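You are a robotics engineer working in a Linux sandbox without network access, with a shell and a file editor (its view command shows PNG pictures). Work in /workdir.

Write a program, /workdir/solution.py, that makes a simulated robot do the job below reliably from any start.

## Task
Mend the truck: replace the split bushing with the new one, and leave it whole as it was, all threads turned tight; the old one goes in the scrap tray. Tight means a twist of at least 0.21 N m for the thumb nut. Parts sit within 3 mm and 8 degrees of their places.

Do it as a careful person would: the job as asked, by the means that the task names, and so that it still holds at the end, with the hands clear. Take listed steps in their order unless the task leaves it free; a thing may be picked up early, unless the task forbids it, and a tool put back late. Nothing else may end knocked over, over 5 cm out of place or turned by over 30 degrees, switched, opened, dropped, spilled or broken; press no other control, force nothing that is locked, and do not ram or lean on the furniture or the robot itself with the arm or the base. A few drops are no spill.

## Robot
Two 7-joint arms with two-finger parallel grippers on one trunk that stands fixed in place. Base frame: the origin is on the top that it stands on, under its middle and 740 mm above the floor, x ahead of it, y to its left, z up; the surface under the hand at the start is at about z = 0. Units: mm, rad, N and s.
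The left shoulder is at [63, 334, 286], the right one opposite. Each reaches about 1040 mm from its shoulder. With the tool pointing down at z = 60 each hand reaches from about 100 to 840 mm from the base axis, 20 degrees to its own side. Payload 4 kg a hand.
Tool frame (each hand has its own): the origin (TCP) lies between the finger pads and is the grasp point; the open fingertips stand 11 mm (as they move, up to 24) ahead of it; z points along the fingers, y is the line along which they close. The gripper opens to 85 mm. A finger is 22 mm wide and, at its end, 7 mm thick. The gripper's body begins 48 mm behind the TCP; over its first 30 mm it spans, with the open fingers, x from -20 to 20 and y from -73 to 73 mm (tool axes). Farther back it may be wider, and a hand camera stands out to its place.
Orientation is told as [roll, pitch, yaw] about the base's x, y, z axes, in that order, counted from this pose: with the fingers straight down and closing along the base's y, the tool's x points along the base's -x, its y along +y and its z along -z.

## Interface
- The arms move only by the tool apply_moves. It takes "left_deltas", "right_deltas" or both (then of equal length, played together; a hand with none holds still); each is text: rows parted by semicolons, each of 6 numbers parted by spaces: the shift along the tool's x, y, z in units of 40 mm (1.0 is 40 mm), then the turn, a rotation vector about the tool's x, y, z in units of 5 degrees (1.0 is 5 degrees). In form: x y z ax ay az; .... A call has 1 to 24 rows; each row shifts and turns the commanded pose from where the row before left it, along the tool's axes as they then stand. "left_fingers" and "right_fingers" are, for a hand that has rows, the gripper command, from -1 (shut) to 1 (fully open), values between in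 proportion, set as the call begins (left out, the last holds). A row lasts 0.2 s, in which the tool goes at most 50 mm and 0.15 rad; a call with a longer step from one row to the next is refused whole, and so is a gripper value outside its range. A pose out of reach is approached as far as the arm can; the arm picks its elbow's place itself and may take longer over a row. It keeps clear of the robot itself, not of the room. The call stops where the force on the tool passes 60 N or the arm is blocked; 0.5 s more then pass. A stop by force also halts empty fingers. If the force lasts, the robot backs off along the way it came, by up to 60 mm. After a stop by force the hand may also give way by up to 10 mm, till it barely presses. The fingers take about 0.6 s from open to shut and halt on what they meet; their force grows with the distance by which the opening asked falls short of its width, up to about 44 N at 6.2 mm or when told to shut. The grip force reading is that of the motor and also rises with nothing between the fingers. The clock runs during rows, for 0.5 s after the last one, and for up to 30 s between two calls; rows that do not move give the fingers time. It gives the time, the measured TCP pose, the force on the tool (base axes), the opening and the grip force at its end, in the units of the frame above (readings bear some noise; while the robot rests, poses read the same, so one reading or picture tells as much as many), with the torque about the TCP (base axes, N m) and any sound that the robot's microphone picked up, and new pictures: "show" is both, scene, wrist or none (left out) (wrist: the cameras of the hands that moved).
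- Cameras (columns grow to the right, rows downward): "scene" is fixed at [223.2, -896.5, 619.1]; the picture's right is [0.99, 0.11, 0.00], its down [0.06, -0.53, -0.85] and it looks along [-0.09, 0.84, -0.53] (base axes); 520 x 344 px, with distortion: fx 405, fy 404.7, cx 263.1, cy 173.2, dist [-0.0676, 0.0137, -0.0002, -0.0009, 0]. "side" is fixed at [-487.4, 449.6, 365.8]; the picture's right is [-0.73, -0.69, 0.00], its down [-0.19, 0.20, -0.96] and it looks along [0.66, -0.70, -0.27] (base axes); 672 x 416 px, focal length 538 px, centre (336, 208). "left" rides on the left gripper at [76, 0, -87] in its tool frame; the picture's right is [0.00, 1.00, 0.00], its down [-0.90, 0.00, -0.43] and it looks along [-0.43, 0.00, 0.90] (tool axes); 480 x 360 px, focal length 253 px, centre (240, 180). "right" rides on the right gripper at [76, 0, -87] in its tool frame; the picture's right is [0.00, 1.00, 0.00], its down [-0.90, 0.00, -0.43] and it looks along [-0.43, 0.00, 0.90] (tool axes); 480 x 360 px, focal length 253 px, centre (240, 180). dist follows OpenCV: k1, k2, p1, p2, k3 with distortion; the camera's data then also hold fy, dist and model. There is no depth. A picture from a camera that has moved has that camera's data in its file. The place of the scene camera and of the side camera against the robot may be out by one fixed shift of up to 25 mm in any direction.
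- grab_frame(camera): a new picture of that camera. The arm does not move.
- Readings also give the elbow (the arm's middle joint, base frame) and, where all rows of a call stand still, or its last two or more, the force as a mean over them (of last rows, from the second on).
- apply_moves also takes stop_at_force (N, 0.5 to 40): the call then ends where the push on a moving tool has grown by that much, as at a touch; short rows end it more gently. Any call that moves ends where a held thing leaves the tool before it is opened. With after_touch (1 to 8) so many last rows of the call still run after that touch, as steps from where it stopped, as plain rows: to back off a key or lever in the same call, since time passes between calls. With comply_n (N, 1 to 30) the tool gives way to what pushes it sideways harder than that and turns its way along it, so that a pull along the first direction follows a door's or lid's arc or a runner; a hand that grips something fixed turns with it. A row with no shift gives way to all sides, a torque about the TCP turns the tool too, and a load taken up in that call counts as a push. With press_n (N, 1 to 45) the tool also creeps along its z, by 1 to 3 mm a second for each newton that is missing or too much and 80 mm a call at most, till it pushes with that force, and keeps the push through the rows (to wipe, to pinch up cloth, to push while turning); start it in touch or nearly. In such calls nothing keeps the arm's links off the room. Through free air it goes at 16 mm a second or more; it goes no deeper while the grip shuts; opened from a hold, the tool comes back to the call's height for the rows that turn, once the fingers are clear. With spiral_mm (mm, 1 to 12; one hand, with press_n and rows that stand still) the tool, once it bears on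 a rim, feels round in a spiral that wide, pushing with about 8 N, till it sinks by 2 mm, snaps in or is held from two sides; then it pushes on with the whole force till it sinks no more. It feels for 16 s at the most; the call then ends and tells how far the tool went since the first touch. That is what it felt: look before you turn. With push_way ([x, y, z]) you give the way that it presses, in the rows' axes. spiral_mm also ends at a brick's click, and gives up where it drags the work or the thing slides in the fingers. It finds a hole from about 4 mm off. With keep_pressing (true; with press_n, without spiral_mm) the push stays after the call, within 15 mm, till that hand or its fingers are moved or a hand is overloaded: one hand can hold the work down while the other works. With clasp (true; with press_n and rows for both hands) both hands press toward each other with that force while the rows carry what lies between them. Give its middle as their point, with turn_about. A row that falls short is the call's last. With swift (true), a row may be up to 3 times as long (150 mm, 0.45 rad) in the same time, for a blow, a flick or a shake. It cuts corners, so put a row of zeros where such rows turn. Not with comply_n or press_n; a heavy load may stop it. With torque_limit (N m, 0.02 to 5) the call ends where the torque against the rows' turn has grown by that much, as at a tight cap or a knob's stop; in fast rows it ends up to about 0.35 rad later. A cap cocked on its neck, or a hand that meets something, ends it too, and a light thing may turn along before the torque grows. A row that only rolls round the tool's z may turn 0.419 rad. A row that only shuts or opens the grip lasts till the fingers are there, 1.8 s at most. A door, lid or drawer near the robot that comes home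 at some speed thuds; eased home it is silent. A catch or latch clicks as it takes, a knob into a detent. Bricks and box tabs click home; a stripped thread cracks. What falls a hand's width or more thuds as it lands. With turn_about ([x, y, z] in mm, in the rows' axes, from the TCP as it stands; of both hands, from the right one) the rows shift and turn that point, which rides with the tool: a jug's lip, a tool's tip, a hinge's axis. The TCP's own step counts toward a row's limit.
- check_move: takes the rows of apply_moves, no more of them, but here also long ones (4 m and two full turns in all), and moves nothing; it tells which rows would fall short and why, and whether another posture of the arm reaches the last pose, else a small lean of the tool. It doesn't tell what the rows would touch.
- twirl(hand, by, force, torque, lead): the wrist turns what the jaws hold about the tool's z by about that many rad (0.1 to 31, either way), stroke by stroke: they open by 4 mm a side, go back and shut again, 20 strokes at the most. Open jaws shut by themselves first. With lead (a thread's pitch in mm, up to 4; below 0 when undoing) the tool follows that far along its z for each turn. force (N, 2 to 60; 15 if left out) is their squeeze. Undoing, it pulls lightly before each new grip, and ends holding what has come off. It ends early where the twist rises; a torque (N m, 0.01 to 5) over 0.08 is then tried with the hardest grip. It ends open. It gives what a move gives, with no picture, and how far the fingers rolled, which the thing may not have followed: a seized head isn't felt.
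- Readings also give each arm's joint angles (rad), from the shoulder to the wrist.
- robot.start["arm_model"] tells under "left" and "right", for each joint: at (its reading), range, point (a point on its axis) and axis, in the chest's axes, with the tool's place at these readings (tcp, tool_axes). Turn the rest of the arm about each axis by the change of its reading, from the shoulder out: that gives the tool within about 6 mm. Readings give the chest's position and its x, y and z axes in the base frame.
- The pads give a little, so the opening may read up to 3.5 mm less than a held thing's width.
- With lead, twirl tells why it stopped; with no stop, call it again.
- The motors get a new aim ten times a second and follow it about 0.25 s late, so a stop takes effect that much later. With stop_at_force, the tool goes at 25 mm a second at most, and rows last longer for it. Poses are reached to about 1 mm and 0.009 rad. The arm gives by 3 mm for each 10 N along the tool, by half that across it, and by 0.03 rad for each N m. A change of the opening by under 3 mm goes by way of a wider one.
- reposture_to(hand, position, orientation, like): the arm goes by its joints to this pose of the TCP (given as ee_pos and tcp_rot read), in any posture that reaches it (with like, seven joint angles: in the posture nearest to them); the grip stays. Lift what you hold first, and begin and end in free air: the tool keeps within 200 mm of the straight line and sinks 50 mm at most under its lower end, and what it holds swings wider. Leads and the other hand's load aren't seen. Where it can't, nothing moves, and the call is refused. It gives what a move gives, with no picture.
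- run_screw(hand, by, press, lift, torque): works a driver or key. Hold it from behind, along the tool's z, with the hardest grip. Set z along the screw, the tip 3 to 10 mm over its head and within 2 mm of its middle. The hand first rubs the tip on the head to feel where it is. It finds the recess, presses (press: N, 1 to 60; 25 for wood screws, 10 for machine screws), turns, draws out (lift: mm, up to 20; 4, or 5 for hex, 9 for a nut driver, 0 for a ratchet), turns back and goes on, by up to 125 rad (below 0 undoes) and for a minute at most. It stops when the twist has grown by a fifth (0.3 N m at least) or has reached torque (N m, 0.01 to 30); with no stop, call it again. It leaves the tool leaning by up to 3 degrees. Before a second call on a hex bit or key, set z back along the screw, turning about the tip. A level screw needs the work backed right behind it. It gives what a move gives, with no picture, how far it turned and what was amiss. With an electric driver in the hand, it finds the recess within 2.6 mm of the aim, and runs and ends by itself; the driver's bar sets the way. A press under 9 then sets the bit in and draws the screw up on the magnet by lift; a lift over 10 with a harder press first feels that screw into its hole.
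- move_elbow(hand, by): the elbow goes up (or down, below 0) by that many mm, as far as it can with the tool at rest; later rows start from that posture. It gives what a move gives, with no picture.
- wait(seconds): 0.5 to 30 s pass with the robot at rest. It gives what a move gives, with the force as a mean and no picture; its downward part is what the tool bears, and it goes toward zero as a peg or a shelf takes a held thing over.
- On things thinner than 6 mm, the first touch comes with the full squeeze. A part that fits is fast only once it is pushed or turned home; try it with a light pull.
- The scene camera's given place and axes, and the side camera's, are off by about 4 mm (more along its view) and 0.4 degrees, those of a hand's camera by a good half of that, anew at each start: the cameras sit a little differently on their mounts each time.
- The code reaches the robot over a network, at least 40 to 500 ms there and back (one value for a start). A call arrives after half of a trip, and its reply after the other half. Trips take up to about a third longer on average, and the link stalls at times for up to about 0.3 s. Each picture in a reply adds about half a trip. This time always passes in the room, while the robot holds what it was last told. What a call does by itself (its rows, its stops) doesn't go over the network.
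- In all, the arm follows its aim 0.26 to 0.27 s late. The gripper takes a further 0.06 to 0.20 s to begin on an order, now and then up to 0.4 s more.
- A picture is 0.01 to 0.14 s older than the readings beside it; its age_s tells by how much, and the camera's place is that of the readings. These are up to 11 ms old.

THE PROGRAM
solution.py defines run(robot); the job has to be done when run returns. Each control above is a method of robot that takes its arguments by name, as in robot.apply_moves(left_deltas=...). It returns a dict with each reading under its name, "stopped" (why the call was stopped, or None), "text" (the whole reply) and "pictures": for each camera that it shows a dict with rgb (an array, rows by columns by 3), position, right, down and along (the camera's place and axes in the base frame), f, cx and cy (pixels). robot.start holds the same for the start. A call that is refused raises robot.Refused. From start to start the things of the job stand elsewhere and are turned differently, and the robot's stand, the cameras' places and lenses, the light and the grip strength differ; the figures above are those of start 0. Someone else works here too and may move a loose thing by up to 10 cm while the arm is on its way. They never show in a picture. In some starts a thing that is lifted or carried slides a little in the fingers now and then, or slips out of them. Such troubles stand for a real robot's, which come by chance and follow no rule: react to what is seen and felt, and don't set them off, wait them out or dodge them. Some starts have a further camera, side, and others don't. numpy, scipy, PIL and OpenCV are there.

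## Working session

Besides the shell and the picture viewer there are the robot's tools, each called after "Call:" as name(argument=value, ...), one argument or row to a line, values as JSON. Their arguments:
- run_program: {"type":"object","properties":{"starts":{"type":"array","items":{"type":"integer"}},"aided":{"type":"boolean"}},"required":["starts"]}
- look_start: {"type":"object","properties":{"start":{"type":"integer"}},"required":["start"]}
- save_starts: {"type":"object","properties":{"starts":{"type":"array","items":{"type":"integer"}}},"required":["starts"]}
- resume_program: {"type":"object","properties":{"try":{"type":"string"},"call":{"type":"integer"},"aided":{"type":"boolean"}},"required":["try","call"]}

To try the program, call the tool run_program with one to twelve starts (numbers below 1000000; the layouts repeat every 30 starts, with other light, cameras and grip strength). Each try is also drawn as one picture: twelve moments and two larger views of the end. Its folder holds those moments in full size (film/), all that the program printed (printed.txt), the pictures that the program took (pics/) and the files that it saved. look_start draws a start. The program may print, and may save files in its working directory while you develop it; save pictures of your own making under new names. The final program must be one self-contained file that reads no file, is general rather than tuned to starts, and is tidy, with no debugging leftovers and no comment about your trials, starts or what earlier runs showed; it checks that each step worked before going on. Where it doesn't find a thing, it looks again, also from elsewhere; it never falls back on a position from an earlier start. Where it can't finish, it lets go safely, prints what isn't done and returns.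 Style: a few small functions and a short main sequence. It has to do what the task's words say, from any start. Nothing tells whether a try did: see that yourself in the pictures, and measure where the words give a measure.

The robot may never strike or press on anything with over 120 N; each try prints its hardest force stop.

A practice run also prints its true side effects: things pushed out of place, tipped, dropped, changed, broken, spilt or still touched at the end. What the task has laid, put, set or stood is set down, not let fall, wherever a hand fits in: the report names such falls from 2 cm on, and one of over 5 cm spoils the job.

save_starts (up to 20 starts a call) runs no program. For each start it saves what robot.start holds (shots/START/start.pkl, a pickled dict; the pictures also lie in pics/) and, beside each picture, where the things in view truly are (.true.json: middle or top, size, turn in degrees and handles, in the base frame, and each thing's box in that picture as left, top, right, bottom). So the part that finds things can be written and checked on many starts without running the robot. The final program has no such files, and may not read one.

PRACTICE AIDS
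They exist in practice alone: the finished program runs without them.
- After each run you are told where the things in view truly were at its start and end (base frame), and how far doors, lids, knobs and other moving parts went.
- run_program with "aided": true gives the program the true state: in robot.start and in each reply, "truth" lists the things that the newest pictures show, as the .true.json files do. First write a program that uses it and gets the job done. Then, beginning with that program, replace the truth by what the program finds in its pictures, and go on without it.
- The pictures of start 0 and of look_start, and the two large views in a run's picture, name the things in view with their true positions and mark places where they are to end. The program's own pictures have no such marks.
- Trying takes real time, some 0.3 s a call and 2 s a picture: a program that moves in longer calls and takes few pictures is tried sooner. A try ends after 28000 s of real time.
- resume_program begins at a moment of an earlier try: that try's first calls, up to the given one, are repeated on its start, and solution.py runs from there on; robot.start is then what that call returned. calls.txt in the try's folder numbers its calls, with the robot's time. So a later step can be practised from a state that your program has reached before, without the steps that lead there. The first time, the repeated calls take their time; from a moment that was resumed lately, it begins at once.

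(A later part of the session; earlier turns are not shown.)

Call:
run_program(
  starts=[1,6,23],
  aided=true,
)

```text
start 1: the program ran to its end; ended at 100 s after 25 calls; force stops 0; side effects: none; picture: runs/013_start1/film.png
truly, at the start (base frame, mm): new bushing middle [257.0, -289.0, 8.0], turned -90.0 degrees; wheel hanger middle [164.0, -150.0, 67.0], turned -90.0 degrees; cone bushing middle [140.0, -150.0, 67.0], turned -90.0 degrees; thick washer middle [140.0, -150.0, 76.0], turned -90.0 degrees; thumb nut middle [140.0, -150.0, 87.0], turned -90.0 degrees; split bushing middle [140.0, -150.0, 48.0], turned -90.0 degrees; truck scrap top [120.0, 180.0, 4.0], turned -90.0 degrees; leaflet middle [462.0, -243.0, 133.0], turned -86.0 degrees; peg board middle [160.0, -500.0, 11.0], turned -90.0 degrees; sun stick middle [460.0, 190.0, 9.0], turned -179.0 degrees
truly, at the end (base frame, mm): new bushing middle [257.0, -289.0, 8.0], turned -90.0 degrees; wheel hanger middle [164.0, -150.0, 67.0], turned -90.0 degrees; cone bushing middle [140.0, -150.0, 67.0], turned -90.0 degrees; thick washer middle [140.0, -150.0, 76.0], turned -90.0 degrees; thumb nut middle [140.0, -150.0, 87.0], turned -90.0 degrees; split bushing middle [140.0, -150.0, 48.0], turned -90.0 degrees; truck scrap top [120.0, 180.0, 4.0], turned -90.0 degrees; leaflet middle [462.0, -243.0, 133.0], turned -86.0 degrees; scrap tray middle [120.0, 180.0, 14.0], turned -90.0 degrees; peg board middle [160.0, -500.0, 11.0], turned -90.0 degrees
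3
      ELBOW 7 [ 0.3 -0.1  0.4] [ 1.3   0.61 -0.16  1.63  0.12  0.91  2.  ] dt 1.7 int angles: [-0.559, 0.391, 0.208, 1.456, -0.082, 1.302, -2.368]
right_elbow: [194.2, -421.5, 676.4]
chest position: [-0.1, -0.0, 285.7]
chest axes: [[1.0, 0.0, 0.0], [0.0, 1.0, 0.0], [0.0, 0.0, 1.0]]
  58.5 roll                     l 11 [ 139.3 -150.2  128.6] e[-0.44 -0.18  0.49] yaw -139.7 tilt 0.2 F[ 0.   0.3 -0.3] T[ 0.04  0.03 -0.02] w 40.3 q[ 1.97  0.76  0.95  1.65 -0.68  1.09 -1.52] 
      ROLL -4.2 0.41 swivel -35 dt 4.5
  62.5 roll                     l 11 [ 139.7 -150.2  128.6] e[ 0.11 -0.12  0.32] yaw -20.6 tilt 0.3 F[ 0.1 -1.2 -0.2] T[ 0.   -0.01 -0.01] w 40.3 q[ 0.76  1.01 -1.28  1.61  1.    1.3   1.3 ] 
      ROLL 4.2 0.41 swivel 59 dt 4.0
  66.4 roll                     l 11 [ 139.  -149.6  128.9] e[-0.63  0.52  0.51] yaw -139.9 tilt 0.0 F[-0.6 -0.2  0.3] T[0.01 0.02 0.01] w 40.3 q[ 1.96  0.76  0.94  1.66 -0.68  1.09 -1.52] 
      ROLL -4.2 0.41 swivel -35 dt 3.9
  70.5 roll                     l 11 [ 139.8 -149.7  128.6] e[0.39 0.24 0.03] yaw -20.6 tilt 0.3 F[ 0.  -0.5 -0.1] T[ 0.    0.04 -0.02] w 40.3 q[ 0.76  1.01 -1.28  1.61  1.    1.3   1.3 ] 
      ROLL 4.2 0.41 swivel 59 dt 4.1
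      ELBOW 6 [-0.5  0.  -0.1] [ 1.3   0.61 -0.16  1.63  0.11  0.91  2.  ] dt 3.0 int angles: [-0.557, 0.391, 0.208, 1.456, -0.082, 1.302, -2.368]
right_elbow: [194.2, -421.5, 676.4]
chest position: [-0.1, -0.0, 285.7]
chest axes: [[1.0, 0.0, 0.0], [0.0, 1.0, 0.0], [0.0, 0.0, 1.0]]
      REPOSTURE 6 [ 139.6 -149.7  128.4] [ 1.31  0.61 -0.13  1.63  0.09  0.9  -2.18] dt 13.0  [0.4, 0.4, 0.5]
right_torque: [0.02, 0.0, 0.01]
right_width: 85.3
right_gripper_force: 0.0
right_joint angles: [-0.557, 0.391, 0.208, 1.457, -0.082, 1.302, -2.368]
right_elbow: [194.2, -421.5, 676.4]
chest position: [-0.1, -0.0, 285.7]
chest axes: [[1.0, 0.0, 0.0], [0.0, 1.0, 0.0], [0.0, 0.0, 1.0]]
      REPOSTURE 8 [ 139.6 -150.   128.4] [ 1.28  0.61 -0.19  1.63  0.14  0.9   1.97] dt 12.8 .5, -0.5, 0.2]
right_torque: [-0.02, -0.03, 0.0]
right_width: 85.3
right_gripper_force: 0.1
right_joint angles: [-0.557, 0.391, 0.208, 1.457, -0.082, 1.302, -2.368]
right_elbow: [194.2, -421.5, 676.4]
chest position: [-0.1, -0.0, 285.7]
chest axes: [[1.0, 0.0, 0.0], [0.0, 1.0, 0.0], [0.0, 0.0, 1.0]]
 100.2 roll                     l  1 [ 139.5 -150.1  129.3] e[-0.05 -0.24  0.72] yaw -14.8 tilt 0.3 F[ 0.   0.5 -0.2] T[ 0.01  0.01 -0.01] w 40.3 q[ 1.29  0.61 -0.17  1.63  0.12  0.9   1.89] 
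      ROLL -0.1 0.1 swivel 7 dt 0.9

start 6: the program ran to its end; ended at 102 s after 25 calls; force stops 0; side effects: none; picture: runs/013_start6/film.png
truly, at the start (base frame, mm): new bushing middle [412.0, -555.0, 8.0], turned 170.0 degrees; wheel hanger middle [293.0, -344.0, 67.0], turned -45.0 degrees; cone bushing middle [276.0, -361.0, 67.0], turned -45.0 degrees; thick washer middle [276.0, -361.0, 76.0], turned -45.0 degrees; thumb nut middle [276.0, -361.0, 87.0], turned -45.0 degrees; split bushing middle [276.0, -361.0, 48.0], turned -45.0 degrees; truck scrap top [28.0, -141.0, 4.0], turned -45.0 degrees; leaflet middle [538.0, -54.0, 133.0], turned -46.0 degrees; peg board middle [537.0, -594.0, 11.0], turned -45.0 degrees; sun stick middle [262.0, 106.0, 9.0], turned -134.0 degrees
truly, at the end (base frame, mm): new bushing middle [412.0, -555.0, 8.0], turned 170.0 degrees; wheel hanger middle [293.0, -344.0, 67.0], turned -45.0 degrees; cone bushing middle [276.0, -361.0, 67.0], turned -45.0 degrees; thick washer middle [276.0, -361.0, 76.0], turned -45.0 degrees; thumb nut middle [276.0, -361.0, 87.0], turned -45.0 degrees; split bushing middle [276.0, -361.0, 48.0], turned -45.0 degrees; truck scrap top [28.0, -141.0, 4.0], turned -45.0 degrees; leaflet middle [538.0, -54.0, 133.0], turned -46.0 degrees; scrap tray middle [28.0, -141.0, 14.0], turned -45.0 degrees; peg board middle [537.0, -594.0, 11.0], turned -45.0 degrees; sun stick middle [262.0, 106.0, 9.0], turned -134.0 degrees
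swivel -2 dt 4.5
      ELBOW -2 [0. 0. 0.] [-0.26  0.12 -0.12  2.46  0.03  0.56 -2.11] dt 1.3 
right_elbow: [110.3, -347.4, 703.5]
right hand out of reach, approached as far as the arm can: row 1
chest position: [0.0, -0.0, 285.8]
chest axes: [[1.0, 0.0, 0.0], [0.0, 1.0, 0.0], [0.0, 0.0, 1.0]]
  60.8 roll                     r 11 [ 276.  -360.9  127.7] e[0.24 0.14 0.14] yaw -67.2 tilt 0.3 F[ 0.9 -1.1 -0.4] T[-0.02  0.02  0.01] w 40.4 q[-1.21  0.78 -1.66  2.43  0.94  1.05  0.89] 
      ROLL -4.2 0.41 swivel -57 dt 4.2
  64.9 roll                     r 11 [ 276.4 -360.5  127.9] e[0.56 0.49 0.29] yaw 51.7 tilt 0.2 F[-0.3  0.3  1. ] T[0.01 0.   0.  ] w 40.4 q[-0.32  0.13 -0.19  2.46  0.04  0.56 -2.14] 
      ROLL 4.2 0.41 swivel -3 dt 4.1
  69.0 roll                     r 11 [ 275.1 -361.1  127.3] e[-0.94 -0.28 -0.41] yaw -67.4 tilt 0.2 F[-0.4 -0.4  0.3] T[-0.01  0.01  0.01] w 40.4 q[-1.21  0.79 -1.67  2.44  0.95  1.06  0.86] 
      ROLL -4.2 0.41 swivel -58 dt 4.1
  73.1 roll                     r 11 [ 276.4 -360.5  128.6] e[0.69 0.42 1.03] yaw 51.6 tilt 0.3 F[ 0.1  1.  -0.8] T[ 0.    0.   -0.02] w 40.4 q[-0.22  0.12 -0.08  2.46  0.01  0.56 -2.11] 
      ROLL 4.2 0.41 swivel -1 dt 4.1
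      ELBOW -1 [-0.1 -0.1 -0.1] [-0.22  0.12 -0.08  2.46  0.02  0.56 -2.11] dt 1.3 
right_elbow: [109.1, -345.3, 706.7]
right hand out of reach, approached as far as the arm can: row 1
chest position: [0.0, -0.0, 285.8]
chest axes: [[1.0, 0.0, 0.0], [0.0, 1.0, 0.0], [0.0, 0.0, 1.0]]
      REPOSTURE -2 [ 276.4 -360.6  128.4] [-0.28  0.13 -0.14  2.45  0.03  0.56  2.08] dt 13.1 1.4, -0.4, 0.1]
right_torque: [-0.01, 0.01, -0.02]
right_width: 40.4
right_gripper_force: 0.0
right_joint angles: [-0.283, 0.126, -0.145, 2.454, 0.028, 0.564, 2.075]
right_elbow: [108.4, -349.9, 701.6]
chest position: [0.0, -0.0, 285.8]
chest axes: [[1.0, 0.0, 0.0], [0.0, 1.0, 0.0], [0.0, 0.0, 1.0]]
      REPOSTURE -1 [ 275.8 -361.   127.6] [-0.24  0.12 -0.09  2.46  0.01  0.56 -2.1 ] dt 13.3  [-0.5, -0.3, -0.6]
right_torque: [0.03, 0.01, 0.0]
right_width: 40.4
right_gripper_force: 0.1
right_joint angles: [-0.239, 0.122, -0.093, 2.459, 0.014, 0.557, -2.1]
right_elbow: [108.3, -345.0, 705.7]
chest position: [0.0, -0.0, 285.8]
chest axes: [[1.0, 0.0, 0.0], [0.0, 1.0, 0.0], [0.0, 0.0, 1.0]]
 101.9 roll                     r  1 [ 275.9 -361.   127.6] e[-0.05 -0.23 -0.33] yaw 57.5 tilt 0.3 F[0.1 0.8 0.3] T[-0.01 -0.01 -0.01] w 40.4 q[-0.25  0.12 -0.11  2.46  0.02  0.56 -2.  ] 
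      ROLL -0.1 0.1 swivel -2 dt 1.1

start 23: the program ran to its end; ended at 96 s after 25 calls; force stops 0; side effects: none; picture: runs/013_start23/film.png
truly, at the start (base frame, mm): new bushing middle [379.0, -547.0, 8.0], turned -90.0 degrees; wheel hanger middle [363.0, -414.0, 67.0], turned -45.0 degrees; cone bushing middle [346.0, -431.0, 67.0], turned -45.0 degrees; thick washer middle [346.0, -431.0, 76.0], turned -45.0 degrees; thumb nut middle [346.0, -431.0, 87.0], turned -45.0 degrees; split bushing middle [346.0, -431.0, 48.0], turned -45.0 degrees; truck scrap top [99.0, -212.0, 4.0], turned -45.0 degrees; leaflet middle [600.0, -295.0, 133.0], turned -33.0 degrees; sun stick middle [332.0, 35.0, 9.0], turned -134.0 degrees; peg board middle [608.0, -665.0, 11.0], turned -45.0 degrees
truly, at the end (base frame, mm): new bushing middle [379.0, -547.0, 8.0], turned -90.0 degrees; wheel hanger middle [363.0, -414.0, 67.0], turned -45.0 degrees; cone bushing middle [346.0, -431.0, 67.0], turned -45.0 degrees; thick washer middle [346.0, -431.0, 76.0], turned -45.0 degrees; thumb nut middle [346.0, -431.0, 87.0], turned -45.0 degrees; split bushing middle [346.0, -431.0, 48.0], turned -45.0 degrees; truck scrap top [99.0, -212.0, 4.0], turned -45.0 degrees; leaflet middle [600.0, -295.0, 133.0], turned -33.0 degrees; scrap tray middle [99.0, -212.0, 14.0], turned -45.0 degrees; peg board middle [608.0, -665.0, 11.0], turned -45.0 degrees; sun stick middle [332.0, 35.0, 9.0], turned -134.0 degrees
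20 dt 4.1
      ELBOW 6 [0.2 0.  0.2] [-0.01  0.29  0.41  2.24 -0.18  0.65 -1.88] dt 2.0 
right_elbow: [181.7, -336.4, 688.1]
right hand out of reach, approached as far as the arm can: row 1
chest position: [0.1, -0.2, 285.6]
chest axes: [[1.0, 0.0, 0.0], [0.0, 1.0, 0.0], [0.0, 0.0, 1.0]]
  55.6 roll                     r 11 [ 345.3 -431.3  128.2] e[-0.49 -0.36  0.43] yaw -78.5 tilt 0.3 F[-0.2  0.5 -0.1] T[-0.01 -0.01  0.01] w 39.8 q[-1.27  0.86 -1.5   2.19  0.98  1.13  1.01] 
      ROLL -4.2 0.41 swivel -56 dt 3.8
  59.1 roll                     r 11 [ 346.9 -430.4  128.1] e[1.28 0.66 0.18] yaw 40.2 tilt 0.3 F[-0.9 -0.5 -0.5] T[ 0.03 -0.01 -0.01] w 39.8 q[ 0.67  0.78  1.59  2.26 -0.9   1.11 -1.01] 
      ROLL 4.2 0.41 swivel 53 dt 3.5
  62.8 roll                     r 11 [ 345.8 -431.8  127.6] e[-0.27 -0.97 -0.39] yaw -78.9 tilt 0.1 F[-0.6  0.9  0.5] T[ 0.03  0.01 -0.03] w 39.8 q[-1.27  0.86 -1.5   2.2   0.99  1.13  1.  ] 
      ROLL -4.2 0.41 swivel -57 dt 3.7
  66.5 roll                     r 11 [ 346.1 -430.8  128. ] e[0.13 0.37 0.15] yaw 40.5 tilt 0.2 F[ 0.1 -0.1  0.7] T[ 0.03 -0.01  0.01] w 39.8 q[ 0.67  0.78  1.59  2.26 -0.9   1.11 -1.  ] 
      ROLL 4.2 0.41 swivel 53 dt 3.7
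      ELBOW 9 [ 0.  -0.5  0.1] [ 0.09  0.3   0.53  2.24 -0.24  0.66 -1.81] dt 2.9 
right_elbow: [188.7, -325.8, 687.4]
right hand out of reach, approached as far as the arm can: row 1
chest position: [0.1, -0.2, 285.6]
chest axes: [[1.0, 0.0, 0.0], [0.0, 1.0, 0.0], [0.0, 0.0, 1.0]]
      REPOSTURE 7 [ 346.  -430.9  127.7] [ 0.04  0.29  0.47  2.24 -0.22  0.65  2.35] dt 12.8 : [0.5, -0.3, -0.3]
right_torque: [-0.01, 0.0, 0.03]
right_width: 39.8
right_gripper_force: 0.1
right_joint angles: [0.044, 0.291, 0.475, 2.243, -0.22, 0.648, 2.351]
right_elbow: [183.0, -330.8, 688.5]
chest position: [0.1, -0.2, 285.6]
chest axes: [[1.0, 0.0, 0.0], [0.0, 1.0, 0.0], [0.0, 0.0, 1.0]]
      REPOSTURE 9 [ 346.2 -431.1  127.9] [ 0.07  0.29  0.51  2.24 -0.23  0.65 -1.83] dt 12.9 ce: [-0.8, 0.8, 0.8]
right_torque: [0.01, 0.0, 0.0]
right_width: 39.8
right_gripper_force: 0.0
right_joint angles: [0.072, 0.293, 0.506, 2.243, -0.23, 0.649, -1.831]
right_elbow: [184.7, -324.4, 689.3]
chest position: [0.1, -0.2, 285.6]
chest axes: [[1.0, 0.0, 0.0], [0.0, 1.0, 0.0], [0.0, 0.0, 1.0]]
  95.9 roll                     r  1 [ 346.2 -431.   127.7] e[ 0.18  0.04 -0.2 ] yaw 46.3 tilt 0.3 F[-0.4 -0.2  0.7] T[-0.02 -0.05  0.03] w 39.8 q[ 0.05  0.29  0.48  2.24 -0.22  0.65 -1.75] 
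      ROLL -0.1 0.1 swivel 8 dt 0.8
```

```bash
cd /workdir && for s in 1 6 23; do cut -c1-260 runs/013_start$s/printed.txt | sed 's/F\[.*w [0-9.]* //' ; done
```

```text
   0.8 go                       l  1 [540.9 -53.2 340.4] e[0.2 0.  0.4] yaw 0.1 tilt 0.0 q[ 0.69  0.83  0.06  0.48 -0.05  1.83  2.48] 
   3.7 go                       l 11 [ 140.7 -148.9  338.9] e[ 0.7  1.1 -1.1] yaw -20.4 tilt 0.3 q[ 1.36  0.42 -0.07  1.22  0.03  1.5   2.07] 
   5.4 go                       l  5 [ 139.3 -149.   129.1] e[-0.7  1.   1.1] yaw -20.5 tilt 0.2 q[ 1.36  0.61 -0.07  1.63  0.05  0.91  2.05] 
  10.9 roll                     l 24 [ 140.  -149.7  128.3] e[ 0.25 -0.05 -0.09] yaw 178.6 tilt 0.2 q[ 1.92  0.72  0.86  1.66 -0.62  1.05 -0.84] 
  12.6 roll                     l  5 [ 140.5 -150.1  129.3] e[ 0.66 -0.43  0.94] yaw -139.9 tilt 0.3 q[ 1.97  0.77  0.97  1.66 -0.7   1.1  -1.5 ] 
      ROLL -4.2 0.145 swivel -37 dt 7.2
  18.1 roll                     l 24 [ 140.3 -149.9  127.9] e[ 0.23 -0.08 -0.79] yaw 20.7 tilt 0.2 q[ 1.43  0.6   0.04  1.63 -0.03  0.9   1.4 ] 
  19.8 roll                     l  5 [ 139.7 -149.9  129. ] e[-0.45 -0.05  0.59] yaw -20.7 tilt 0.1 q[ 1.31  0.61 -0.15  1.63  0.11  0.91  2.  ] 
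      ROLL 4.2 0.145 swivel 7 dt 7.2
  25.4 roll                     l 24 [ 140.1 -150.5  128.4] e[ 0.11 -0.63 -0.22] yaw 178.8 tilt 0.3 q[ 1.88  0.7   0.79  1.65 -0.57  1.03 -0.89] 
  27.1 roll                     l  5 [ 139.4 -150.5  127.5] e[-0.63 -0.41 -1.04] yaw -139.7 tilt 0.1 q[ 1.96  0.76  0.94  1.65 -0.68  1.09 -1.52] 
      ROLL -4.2 0.145 swivel -35 dt 7.3
  32.6 roll                     l 24 [ 139.2 -150.   128.2] e[-0.61  0.23  0.02] yaw 20.7 tilt 0.3 q[ 1.42  0.61  0.02  1.63 -0.02  0.91  1.39] 
  34.3 roll                     l  5 [ 139.1 -149.9  128.3] e[-0.5   0.25  0.12] yaw -20.9 tilt 0.1 q[ 1.3   0.61 -0.17  1.63  0.12  0.91  2.  ] 
      ROLL 4.2 0.145 swivel 7 dt 7.2
      ELBOW 7 [0.  0.  0.1] [ 1.3   0.61 -0.17  1.63  0.12  0.91  2.  ] dt 1.0 oint angles: [-0.559, 0.391, 0.208, 1.456, -0.082, 1.302, -2.37]
right_elbow: [194.2, -421.5, 676.4]
chest position: [-0.1, -0.0, 285.7]
chest axes: [[1.0, 0.0, 0.0], [0.0, 1.0, 0.0], [0.0, 0.0, 1.0]]
  39.5 roll                     l 17 [ 139.2 -149.3  128.4] e[-0.22  0.76  0.17] yaw -139.8 tilt 0.2 q[ 1.98  0.77  0.97  1.66 -0.7   1.09 -1.5 ] 
      ROLL -4.2 0.25 swivel -36 dt 4.2
  43.8 roll                     l 17 [ 139.8 -150.5  128.2] e[ 0.46 -0.7  -0.09] yaw -20.6 tilt 0.2 q[ 1.08  0.67 -0.51  1.61  0.38  0.96  1.78] 
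      ROLL 4.2 0.25 swivel 20 dt 4.3
  48.0 roll                     l 17 [ 139.8 -150.   128.3] e[0.3  0.04 0.04] yaw -139.7 tilt 0.3 q[ 1.8   0.66  0.63  1.65 -0.45  0.97 -1.71] 
      ROLL -4.2 0.25 swivel -21 dt 4.2
  52.3 roll                     l 17 [ 140.  -150.   127.8] e[ 0.39  0.03 -0.47] yaw -20.9 tilt 0.1 q[ 1.04  0.69 -0.58  1.62  0.44  0.97  1.73] 
      ROLL 4.2 0.25 swivel 22 dt 4.3
      ELBOW 7 [ 0.3 -0.1  0.4] [ 1.3   0.61 -0.16  1.63  0.12  0.91  2.  ] dt 1.7 int angles: [-0.559, 0.391, 0.208, 1.456, -0.082, 1.302, -2.368]
right_elbow: [194.2, -421.5, 676.4]
chest position: [-0.1, -0.0, 285.7]
chest axes: [[1.0, 0.0, 0.0], [0.0, 1.0, 0.0], [0.0, 0.0, 1.0]]
  58.5 roll                     l 11 [ 139.3 -150.2  128.6] e[-0.44 -0.18  0.49] yaw -139.7 tilt 0.2 q[ 1.97  0.76  0.95  1.65 -0.68  1.09 -1.52] 
      ROLL -4.2 0.41 swivel -35 dt 4.5
  62.5 roll                     l 11 [ 139.7 -150.2  128.6] e[ 0.11 -0.12  0.32] yaw -20.6 tilt 0.3 q[ 0.76  1.01 -1.28  1.61  1.    1.3   1.3 ] 
      ROLL 4.2 0.41 swivel 59 dt 4.0
  66.4 roll                     l 11 [ 139.  -149.6  128.9] e[-0.63  0.52  0.51] yaw -139.9 tilt 0.0 q[ 1.96  0.76  0.94  1.66 -0.68  1.09 -1.52] 
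      ROLL -4.2 0.41 swivel -35 dt 3.9
  70.5 roll                     l 11 [ 139.8 -149.7  128.6] e[0.39 0.24 0.03] yaw -20.6 tilt 0.3 q[ 0.76  1.01 -1.28  1.61  1.    1.3   1.3 ] 
      ROLL 4.2 0.41 swivel 59 dt 4.1
      ELBOW 6 [-0.5  0.  -0.1] [ 1.3   0.61 -0.16  1.63  0.11  0.91  2.  ] dt 3.0 int angles: [-0.557, 0.391, 0.208, 1.456, -0.082, 1.302, -2.368]
right_elbow: [194.2, -421.5, 676.4]
chest position: [-0.1, -0.0, 285.7]
chest axes: [[1.0, 0.0, 0.0], [0.0, 1.0, 0.0], [0.0, 0.0, 1.0]]
      REPOSTURE 6 [ 139.6 -149.7  128.4] [ 1.31  0.61 -0.13  1.63  0.09  0.9  -2.18] dt 13.0  [0.4, 0.4, 0.5]
right_torque: [0.02, 0.0, 0.01]
right_width: 85.3
right_gripper_force: 0.0
right_joint angles: [-0.557, 0.391, 0.208, 1.457, -0.082, 1.302, -2.368]
right_elbow: [194.2, -421.5, 676.4]
chest position: [-0.1, -0.0, 285.7]
chest axes: [[1.0, 0.0, 0.0], [0.0, 1.0, 0.0], [0.0, 0.0, 1.0]]
      REPOSTURE 8 [ 139.6 -150.   128.4] [ 1.28  0.61 -0.19  1.63  0.14  0.9   1.97] dt 12.8 .5, -0.5, 0.2]
right_torque: [-0.02, -0.03, 0.0]
right_width: 85.3
right_gripper_force: 0.1
right_joint angles: [-0.557, 0.391, 0.208, 1.457, -0.082, 1.302, -2.368]
right_elbow: [194.2, -421.5, 676.4]
chest position: [-0.1, -0.0, 285.7]
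chest axes: [[1.0, 0.0, 0.0], [0.0, 1.0, 0.0], [0.0, 0.0, 1.0]]
 100.2 roll                     l  1 [ 139.5 -150.1  129.3] e[-0.05 -0.24  0.72] yaw -14.8 tilt 0.3 q[ 1.29  0.61 -0.17  1.63  0.12  0.9   1.89] 
      ROLL -0.1 0.1 swivel 7 dt 0.9
   0.9 go                       r  1 [ 410.  -474.1  339.2] e[-0.3  0.  -0.8] yaw -0.0 tilt 0.0 q[ 0.45  0.24  1.07  1.6  -0.21  1.43 -2.5 ] 
   3.3 go                       r  7 [ 276.  -361.6  339.5] e[ 0.  -0.6 -0.5] yaw 51.9 tilt 0.3 q[ 0.81 -0.34  0.65  1.96  0.21  1.45 -2.45] 
   5.5 go                       r  5 [ 276.4 -359.5  129.5] e[0.4 1.5 1.5] yaw 51.7 tilt 0.2 q[ 0.74  0.15  0.99  2.48 -0.23  0.59 -1.8 ] 
  11.2 roll                     r 24 [ 275.9 -360.6  127.8] e[-0.24 -0.13 -0.73] yaw -109.1 tilt 0.2 q[ 0.14  0.12  0.31  2.47 -0.06  0.56  1.46] 
  13.2 roll                     r  5 [ 275.4 -361.   127.5] e[-0.66 -0.48 -0.77] yaw -67.4 tilt 0.3 q[ 0.03  0.12  0.2   2.47 -0.04  0.56  2.16] 
      ROLL -4.2 0.145 swivel 0 dt 7.7
  18.9 roll                     r 24 [ 275.7 -360.9  128.1] e[-0.13 -0.21  0.1 ] yaw 93.4 tilt 0.2 q[ 0.5   0.13  0.74  2.48 -0.17  0.57 -1.14] 
  20.9 roll                     r  5 [ 276.5 -361.2  128. ] e[ 0.72 -0.44 -0.04] yaw 51.5 tilt 0.1 q[ 0.67  0.15  0.94  2.48 -0.23  0.58 -1.79] 
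      ROLL 4.2 0.145 swivel 8 dt 7.7
  26.6 roll                     r 24 [ 275.6 -360.7  128. ] e[-0.43  0.22 -0.02] yaw -109.1 tilt 0.2 q[ 0.1   0.12  0.28  2.47 -0.06  0.56  1.46] 
  28.6 roll                     r  5 [ 276.2 -360.9  127.5] e[ 0.32 -0.06 -0.52] yaw -67.4 tilt 0.2 q[-0.    0.12  0.16  2.47 -0.04  0.56  2.16] 
      ROLL -4.2 0.145 swivel 0 dt 7.7
  34.4 roll                     r 24 [ 275.8 -360.7  128.3] e[-0.19  0.16  0.47] yaw 92.9 tilt 0.2 q[ 0.55  0.13  0.78  2.48 -0.18  0.58 -1.14] 
  36.2 roll                     r  5 [ 276.4 -360.5  127. ] e[ 0.47  0.3  -1.  ] yaw 51.5 tilt 0.3 q[ 0.66  0.15  0.92  2.48 -0.22  0.57 -1.8 ] 
      ROLL 4.2 0.145 swivel 7 dt 7.6
      ELBOW 8 [0.1 0.  0.2] [ 0.66  0.15  0.92  2.48 -0.22  0.57 -1.8 ] dt 1.3 
right_elbow: [118.0, -296.0, 704.0]
right hand out of reach, approached as far as the arm can: row 1
chest position: [0.0, -0.0, 285.8]
chest axes: [[1.0, 0.0, 0.0], [0.0, 1.0, 0.0], [0.0, 0.0, 1.0]]
  41.8 roll                     r 17 [ 276.2 -360.8  127.5] e[ 0.11 -0.1  -0.15] yaw -67.4 tilt 0.2 q[-1.22  0.45 -1.37  2.44  0.69  0.73  1.28] 
      ROLL -4.2 0.25 swivel -31 dt 4.3
  46.4 roll                     r 17 [ 276.3 -360.7  127.9] e[0.17 0.03 0.3 ] yaw 51.7 tilt 0.1 q[-0.09  0.12  0.07  2.46 -0.02  0.56 -2.07] 
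      ROLL 4.2 0.25 swivel -1 dt 4.6
  50.8 roll                     r 17 [ 275.5 -361.4  127.7] e[-0.69 -0.68 -0.  ] yaw -67.3 tilt 0.3 q[-1.24  0.62 -1.54  2.44  0.85  0.88  1.05] 
      ROLL -4.2 0.25 swivel -43 dt 4.4
  55.3 roll                     r 17 [ 275.4 -361.2  127.3] e[-0.55 -0.24 -0.4 ] yaw 51.7 tilt 0.2 q[-0.26  0.12 -0.12  2.46  0.02  0.55 -2.12] 
      ROLL 4.2 0.25 swivel -2 dt 4.5
      ELBOW -2 [0. 0. 0.] [-0.26  0.12 -0.12  2.46  0.03  0.56 -2.11] dt 1.3 
right_elbow: [110.3, -347.4, 703.5]
right hand out of reach, approached as far as the arm can: row 1
chest position: [0.0, -0.0, 285.8]
chest axes: [[1.0, 0.0, 0.0], [0.0, 1.0, 0.0], [0.0, 0.0, 1.0]]
  60.8 roll                     r 11 [ 276.  -360.9  127.7] e[0.24 0.14 0.14] yaw -67.2 tilt 0.3 q[-1.21  0.78 -1.66  2.43  0.94  1.05  0.89] 
      ROLL -4.2 0.41 swivel -57 dt 4.2
  64.9 roll                     r 11 [ 276.4 -360.5  127.9] e[0.56 0.49 0.29] yaw 51.7 tilt 0.2 q[-0.32  0.13 -0.19  2.46  0.04  0.56 -2.14] 
      ROLL 4.2 0.41 swivel -3 dt 4.1
  69.0 roll                     r 11 [ 275.1 -361.1  127.3] e[-0.94 -0.28 -0.41] yaw -67.4 tilt 0.2 q[-1.21  0.79 -1.67  2.44  0.95  1.06  0.86] 
      ROLL -4.2 0.41 swivel -58 dt 4.1
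  73.1 roll                     r 11 [ 276.4 -360.5  128.6] e[0.69 0.42 1.03] yaw 51.6 tilt 0.3 q[-0.22  0.12 -0.08  2.46  0.01  0.56 -2.11] 
      ROLL 4.2 0.41 swivel -1 dt 4.1
      ELBOW -1 [-0.1 -0.1 -0.1] [-0.22  0.12 -0.08  2.46  0.02  0.56 -2.11] dt 1.3 
right_elbow: [109.1, -345.3, 706.7]
right hand out of reach, approached as far as the arm can: row 1
chest position: [0.0, -0.0, 285.8]
chest axes: [[1.0, 0.0, 0.0], [0.0, 1.0, 0.0], [0.0, 0.0, 1.0]]
      REPOSTURE -2 [ 276.4 -360.6  128.4] [-0.28  0.13 -0.14  2.45  0.03  0.56  2.08] dt 13.1 1.4, -0.4, 0.1]
right_torque: [-0.01, 0.01, -0.02]
right_width: 40.4
right_gripper_force: 0.0
right_joint angles: [-0.283, 0.126, -0.145, 2.454, 0.028, 0.564, 2.075]
right_elbow: [108.4, -349.9, 701.6]
chest position: [0.0, -0.0, 285.8]
chest axes: [[1.0, 0.0, 0.0], [0.0, 1.0, 0.0], [0.0, 0.0, 1.0]]
      REPOSTURE -1 [ 275.8 -361.   127.6] [-0.24  0.12 -0.09  2.46  0.01  0.56 -2.1 ] dt 13.3  [-0.5, -0.3, -0.6]
right_torque: [0.03, 0.01, 0.0]
right_width: 40.4
right_gripper_force: 0.1
right_joint angles: [-0.239, 0.122, -0.093, 2.459, 0.014, 0.557, -2.1]
right_elbow: [108.3, -345.0, 705.7]
chest position: [0.0, -0.0, 285.8]
chest axes: [[1.0, 0.0, 0.0], [0.0, 1.0, 0.0], [0.0, 0.0, 1.0]]
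 101.9 roll                     r  1 [ 275.9 -361.   127.6] e[-0.05 -0.23 -0.33] yaw 57.5 tilt 0.3 q[-0.25  0.12 -0.11  2.46  0.02  0.56 -2.  ] 
      ROLL -0.1 0.1 swivel -2 dt 1.1
   0.8 go                       r  1 [ 385.2 -494.5  340.1] e[0.  0.  0.1] yaw -0.0 tilt 0.0 q[ 0.07  0.14  0.63  1.63 -0.08  1.4  -2.57] 
   2.5 go                       r  5 [ 346.3 -431.1  339.3] e[ 0.3 -0.1 -0.7] yaw 40.6 tilt 0.4 q[ 0.16 -0.04  0.49  1.79  0.02  1.38 -2.11] 
   4.1 go                       r  5 [ 345.7 -430.3  127. ] e[-0.3  0.7 -1. ] yaw 40.5 tilt 0.2 q[ 0.04  0.29  0.47  2.24 -0.21  0.65 -1.85] 
   9.5 roll                     r 24 [ 345.9 -430.3  128. ] e[0.01 0.45 0.35] yaw -120.1 tilt 0.2 q[-0.63  0.31 -0.35  2.21  0.17  0.65  1.2 ] 
  11.2 roll                     r  5 [ 345.8 -431.4  127.5] e[-0.1  -0.8  -0.27] yaw -78.6 tilt 0.3 q[-0.78  0.34 -0.54  2.21  0.27  0.67  1.82] 
      ROLL -4.2 0.145 swivel -12 dt 7.1
  16.6 roll                     r 24 [ 346.  -430.7  128.4] e[0.14 0.18 0.72] yaw 81.9 tilt 0.1 q[-0.07  0.28  0.33  2.23 -0.15  0.65 -1.2 ] 
  18.2 roll                     r  5 [ 345.6 -431.2  128.4] e[-0.31 -0.38  0.47] yaw 40.4 tilt 0.2 q[ 0.08  0.3   0.52  2.24 -0.23  0.66 -1.83] 
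      ROLL 4.2 0.145 swivel 8 dt 7.0
  23.7 roll                     r 24 [ 346.  -430.7  128.4] e[0.2  0.25 0.31] yaw -120.3 tilt 0.3 q[-0.62  0.3  -0.35  2.21  0.18  0.65  1.19] 
  25.3 roll                     r  5 [ 345.7 -431.1  128.1] e[-0.17 -0.24 -0.1 ] yaw -78.8 tilt 0.2 q[-0.77  0.33 -0.54  2.21  0.28  0.66  1.81] 
      ROLL -4.2 0.145 swivel -12 dt 7.1
  30.8 roll                     r 24 [ 345.4 -431.1  127.4] e[-0.41 -0.15 -0.77] yaw 81.9 tilt 0.3 q[-0.07  0.28  0.33  2.23 -0.15  0.65 -1.19] 
  32.4 roll                     r  5 [ 345.9 -430.9  128.1] e[0.23 0.1  0.2 ] yaw 40.5 tilt 0.2 q[ 0.08  0.3   0.52  2.24 -0.23  0.66 -1.83] 
      ROLL 4.2 0.145 swivel 8 dt 7.1
      ELBOW 8 [ 0.1  0.  -0.1] [ 0.08  0.3   0.52  2.24 -0.23  0.66 -1.83] dt 0.9 
right_elbow: [186.3, -326.4, 684.4]
right hand out of reach, approached as far as the arm can: row 1
chest position: [0.1, -0.2, 285.6]
chest axes: [[1.0, 0.0, 0.0], [0.0, 1.0, 0.0], [0.0, 0.0, 1.0]]
  37.5 roll                     r 17 [ 345.1 -431.   128.3] e[-0.65 -0.04  0.33] yaw -78.8 tilt 0.1 q[-1.17  0.54 -1.13  2.2   0.69  0.82  1.36] 
      ROLL -4.2 0.25 swivel -31 dt 4.2
  41.6 roll                     r 17 [ 345.8 -430.6  128.2] e[0.28 0.38 0.12] yaw 40.3 tilt 0.3 q[ 0.36  0.36  0.9   2.25 -0.44  0.71 -1.59] 
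      ROLL 4.2 0.25 swivel 17 dt 4.1
  45.7 roll                     r 17 [ 345.8 -430.4  127.7] e[ 0.18  0.45 -0.42] yaw -78.7 tilt 0.2 q[-1.13  0.5  -1.05  2.2   0.64  0.78  1.42] 
      ROLL -4.2 0.25 swivel -28 dt 4.1
  49.8 roll                     r 17 [ 346.  -431.4  127.4] e[ 0.32 -0.71 -0.58] yaw 40.2 tilt 0.2 q[ 0.41  0.39  0.97  2.25 -0.48  0.73 -1.54] 
      ROLL 4.2 0.25 swivel 20 dt 4.1
      ELBOW 6 [0.2 0.  0.2] [-0.01  0.29  0.41  2.24 -0.18  0.65 -1.88] dt 2.0 
right_elbow: [181.7, -336.4, 688.1]
right hand out of reach, approached as far as the arm can: row 1
chest position: [0.1, -0.2, 285.6]
chest axes: [[1.0, 0.0, 0.0], [0.0, 1.0, 0.0], [0.0, 0.0, 1.0]]
  55.6 roll                     r 11 [ 345.3 -431.3  128.2] e[-0.49 -0.36  0.43] yaw -78.5 tilt 0.3 q[-1.27  0.86 -1.5   2.19  0.98  1.13  1.01] 
      ROLL -4.2 0.41 swivel -56 dt 3.8
  59.1 roll                     r 11 [ 346.9 -430.4  128.1] e[1.28 0.66 0.18] yaw 40.2 tilt 0.3 q[ 0.67  0.78  1.59  2.26 -0.9   1.11 -1.01] 
      ROLL 4.2 0.41 swivel 53 dt 3.5
  62.8 roll                     r 11 [ 345.8 -431.8  127.6] e[-0.27 -0.97 -0.39] yaw -78.9 tilt 0.1 q[-1.27  0.86 -1.5   2.2   0.99  1.13  1.  ] 
      ROLL -4.2 0.41 swivel -57 dt 3.7
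  66.5 roll                     r 11 [ 346.1 -430.8  128. ] e[0.13 0.37 0.15] yaw 40.5 tilt 0.2 q[ 0.67  0.78  1.59  2.26 -0.9   1.11 -1.  ] 
      ROLL 4.2 0.41 swivel 53 dt 3.7
      ELBOW 9 [ 0.  -0.5  0.1] [ 0.09  0.3   0.53  2.24 -0.24  0.66 -1.81] dt 2.9 
right_elbow: [188.7, -325.8, 687.4]
right hand out of reach, approached as far as the arm can: row 1
chest position: [0.1, -0.2, 285.6]
chest axes: [[1.0, 0.0, 0.0], [0.0, 1.0, 0.0], [0.0, 0.0, 1.0]]
      REPOSTURE 7 [ 346.  -430.9  127.7] [ 0.04  0.29  0.47  2.24 -0.22  0.65  2.35] dt 12.8 : [0.5, -0.3, -0.3]
right_torque: [-0.01, 0.0, 0.03]
right_width: 39.8
right_gripper_force: 0.1
right_joint angles: [0.044, 0.291, 0.475, 2.243, -0.22, 0.648, 2.351]
right_elbow: [183.0, -330.8, 688.5]
chest position: [0.1, -0.2, 285.6]
chest axes: [[1.0, 0.0, 0.0], [0.0, 1.0, 0.0], [0.0, 0.0, 1.0]]
      REPOSTURE 9 [ 346.2 -431.1  127.9] [ 0.07  0.29  0.51  2.24 -0.23  0.65 -1.83] dt 12.9 ce: [-0.8, 0.8, 0.8]
right_torque: [0.01, 0.0, 0.0]
right_width: 39.8
right_gripper_force: 0.0
right_joint angles: [0.072, 0.293, 0.506, 2.243, -0.23, 0.649, -1.831]
right_elbow: [184.7, -324.4, 689.3]
chest position: [0.1, -0.2, 285.6]
chest axes: [[1.0, 0.0, 0.0], [0.0, 1.0, 0.0], [0.0, 0.0, 1.0]]
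  95.9 roll                     r  1 [ 346.2 -431.   127.7] e[ 0.18  0.04 -0.2 ] yaw 46.3 tilt 0.3 q[ 0.05  0.29  0.48  2.24 -0.22  0.65 -1.75] 
      ROLL -0.1 0.1 swivel 8 dt 0.8
```

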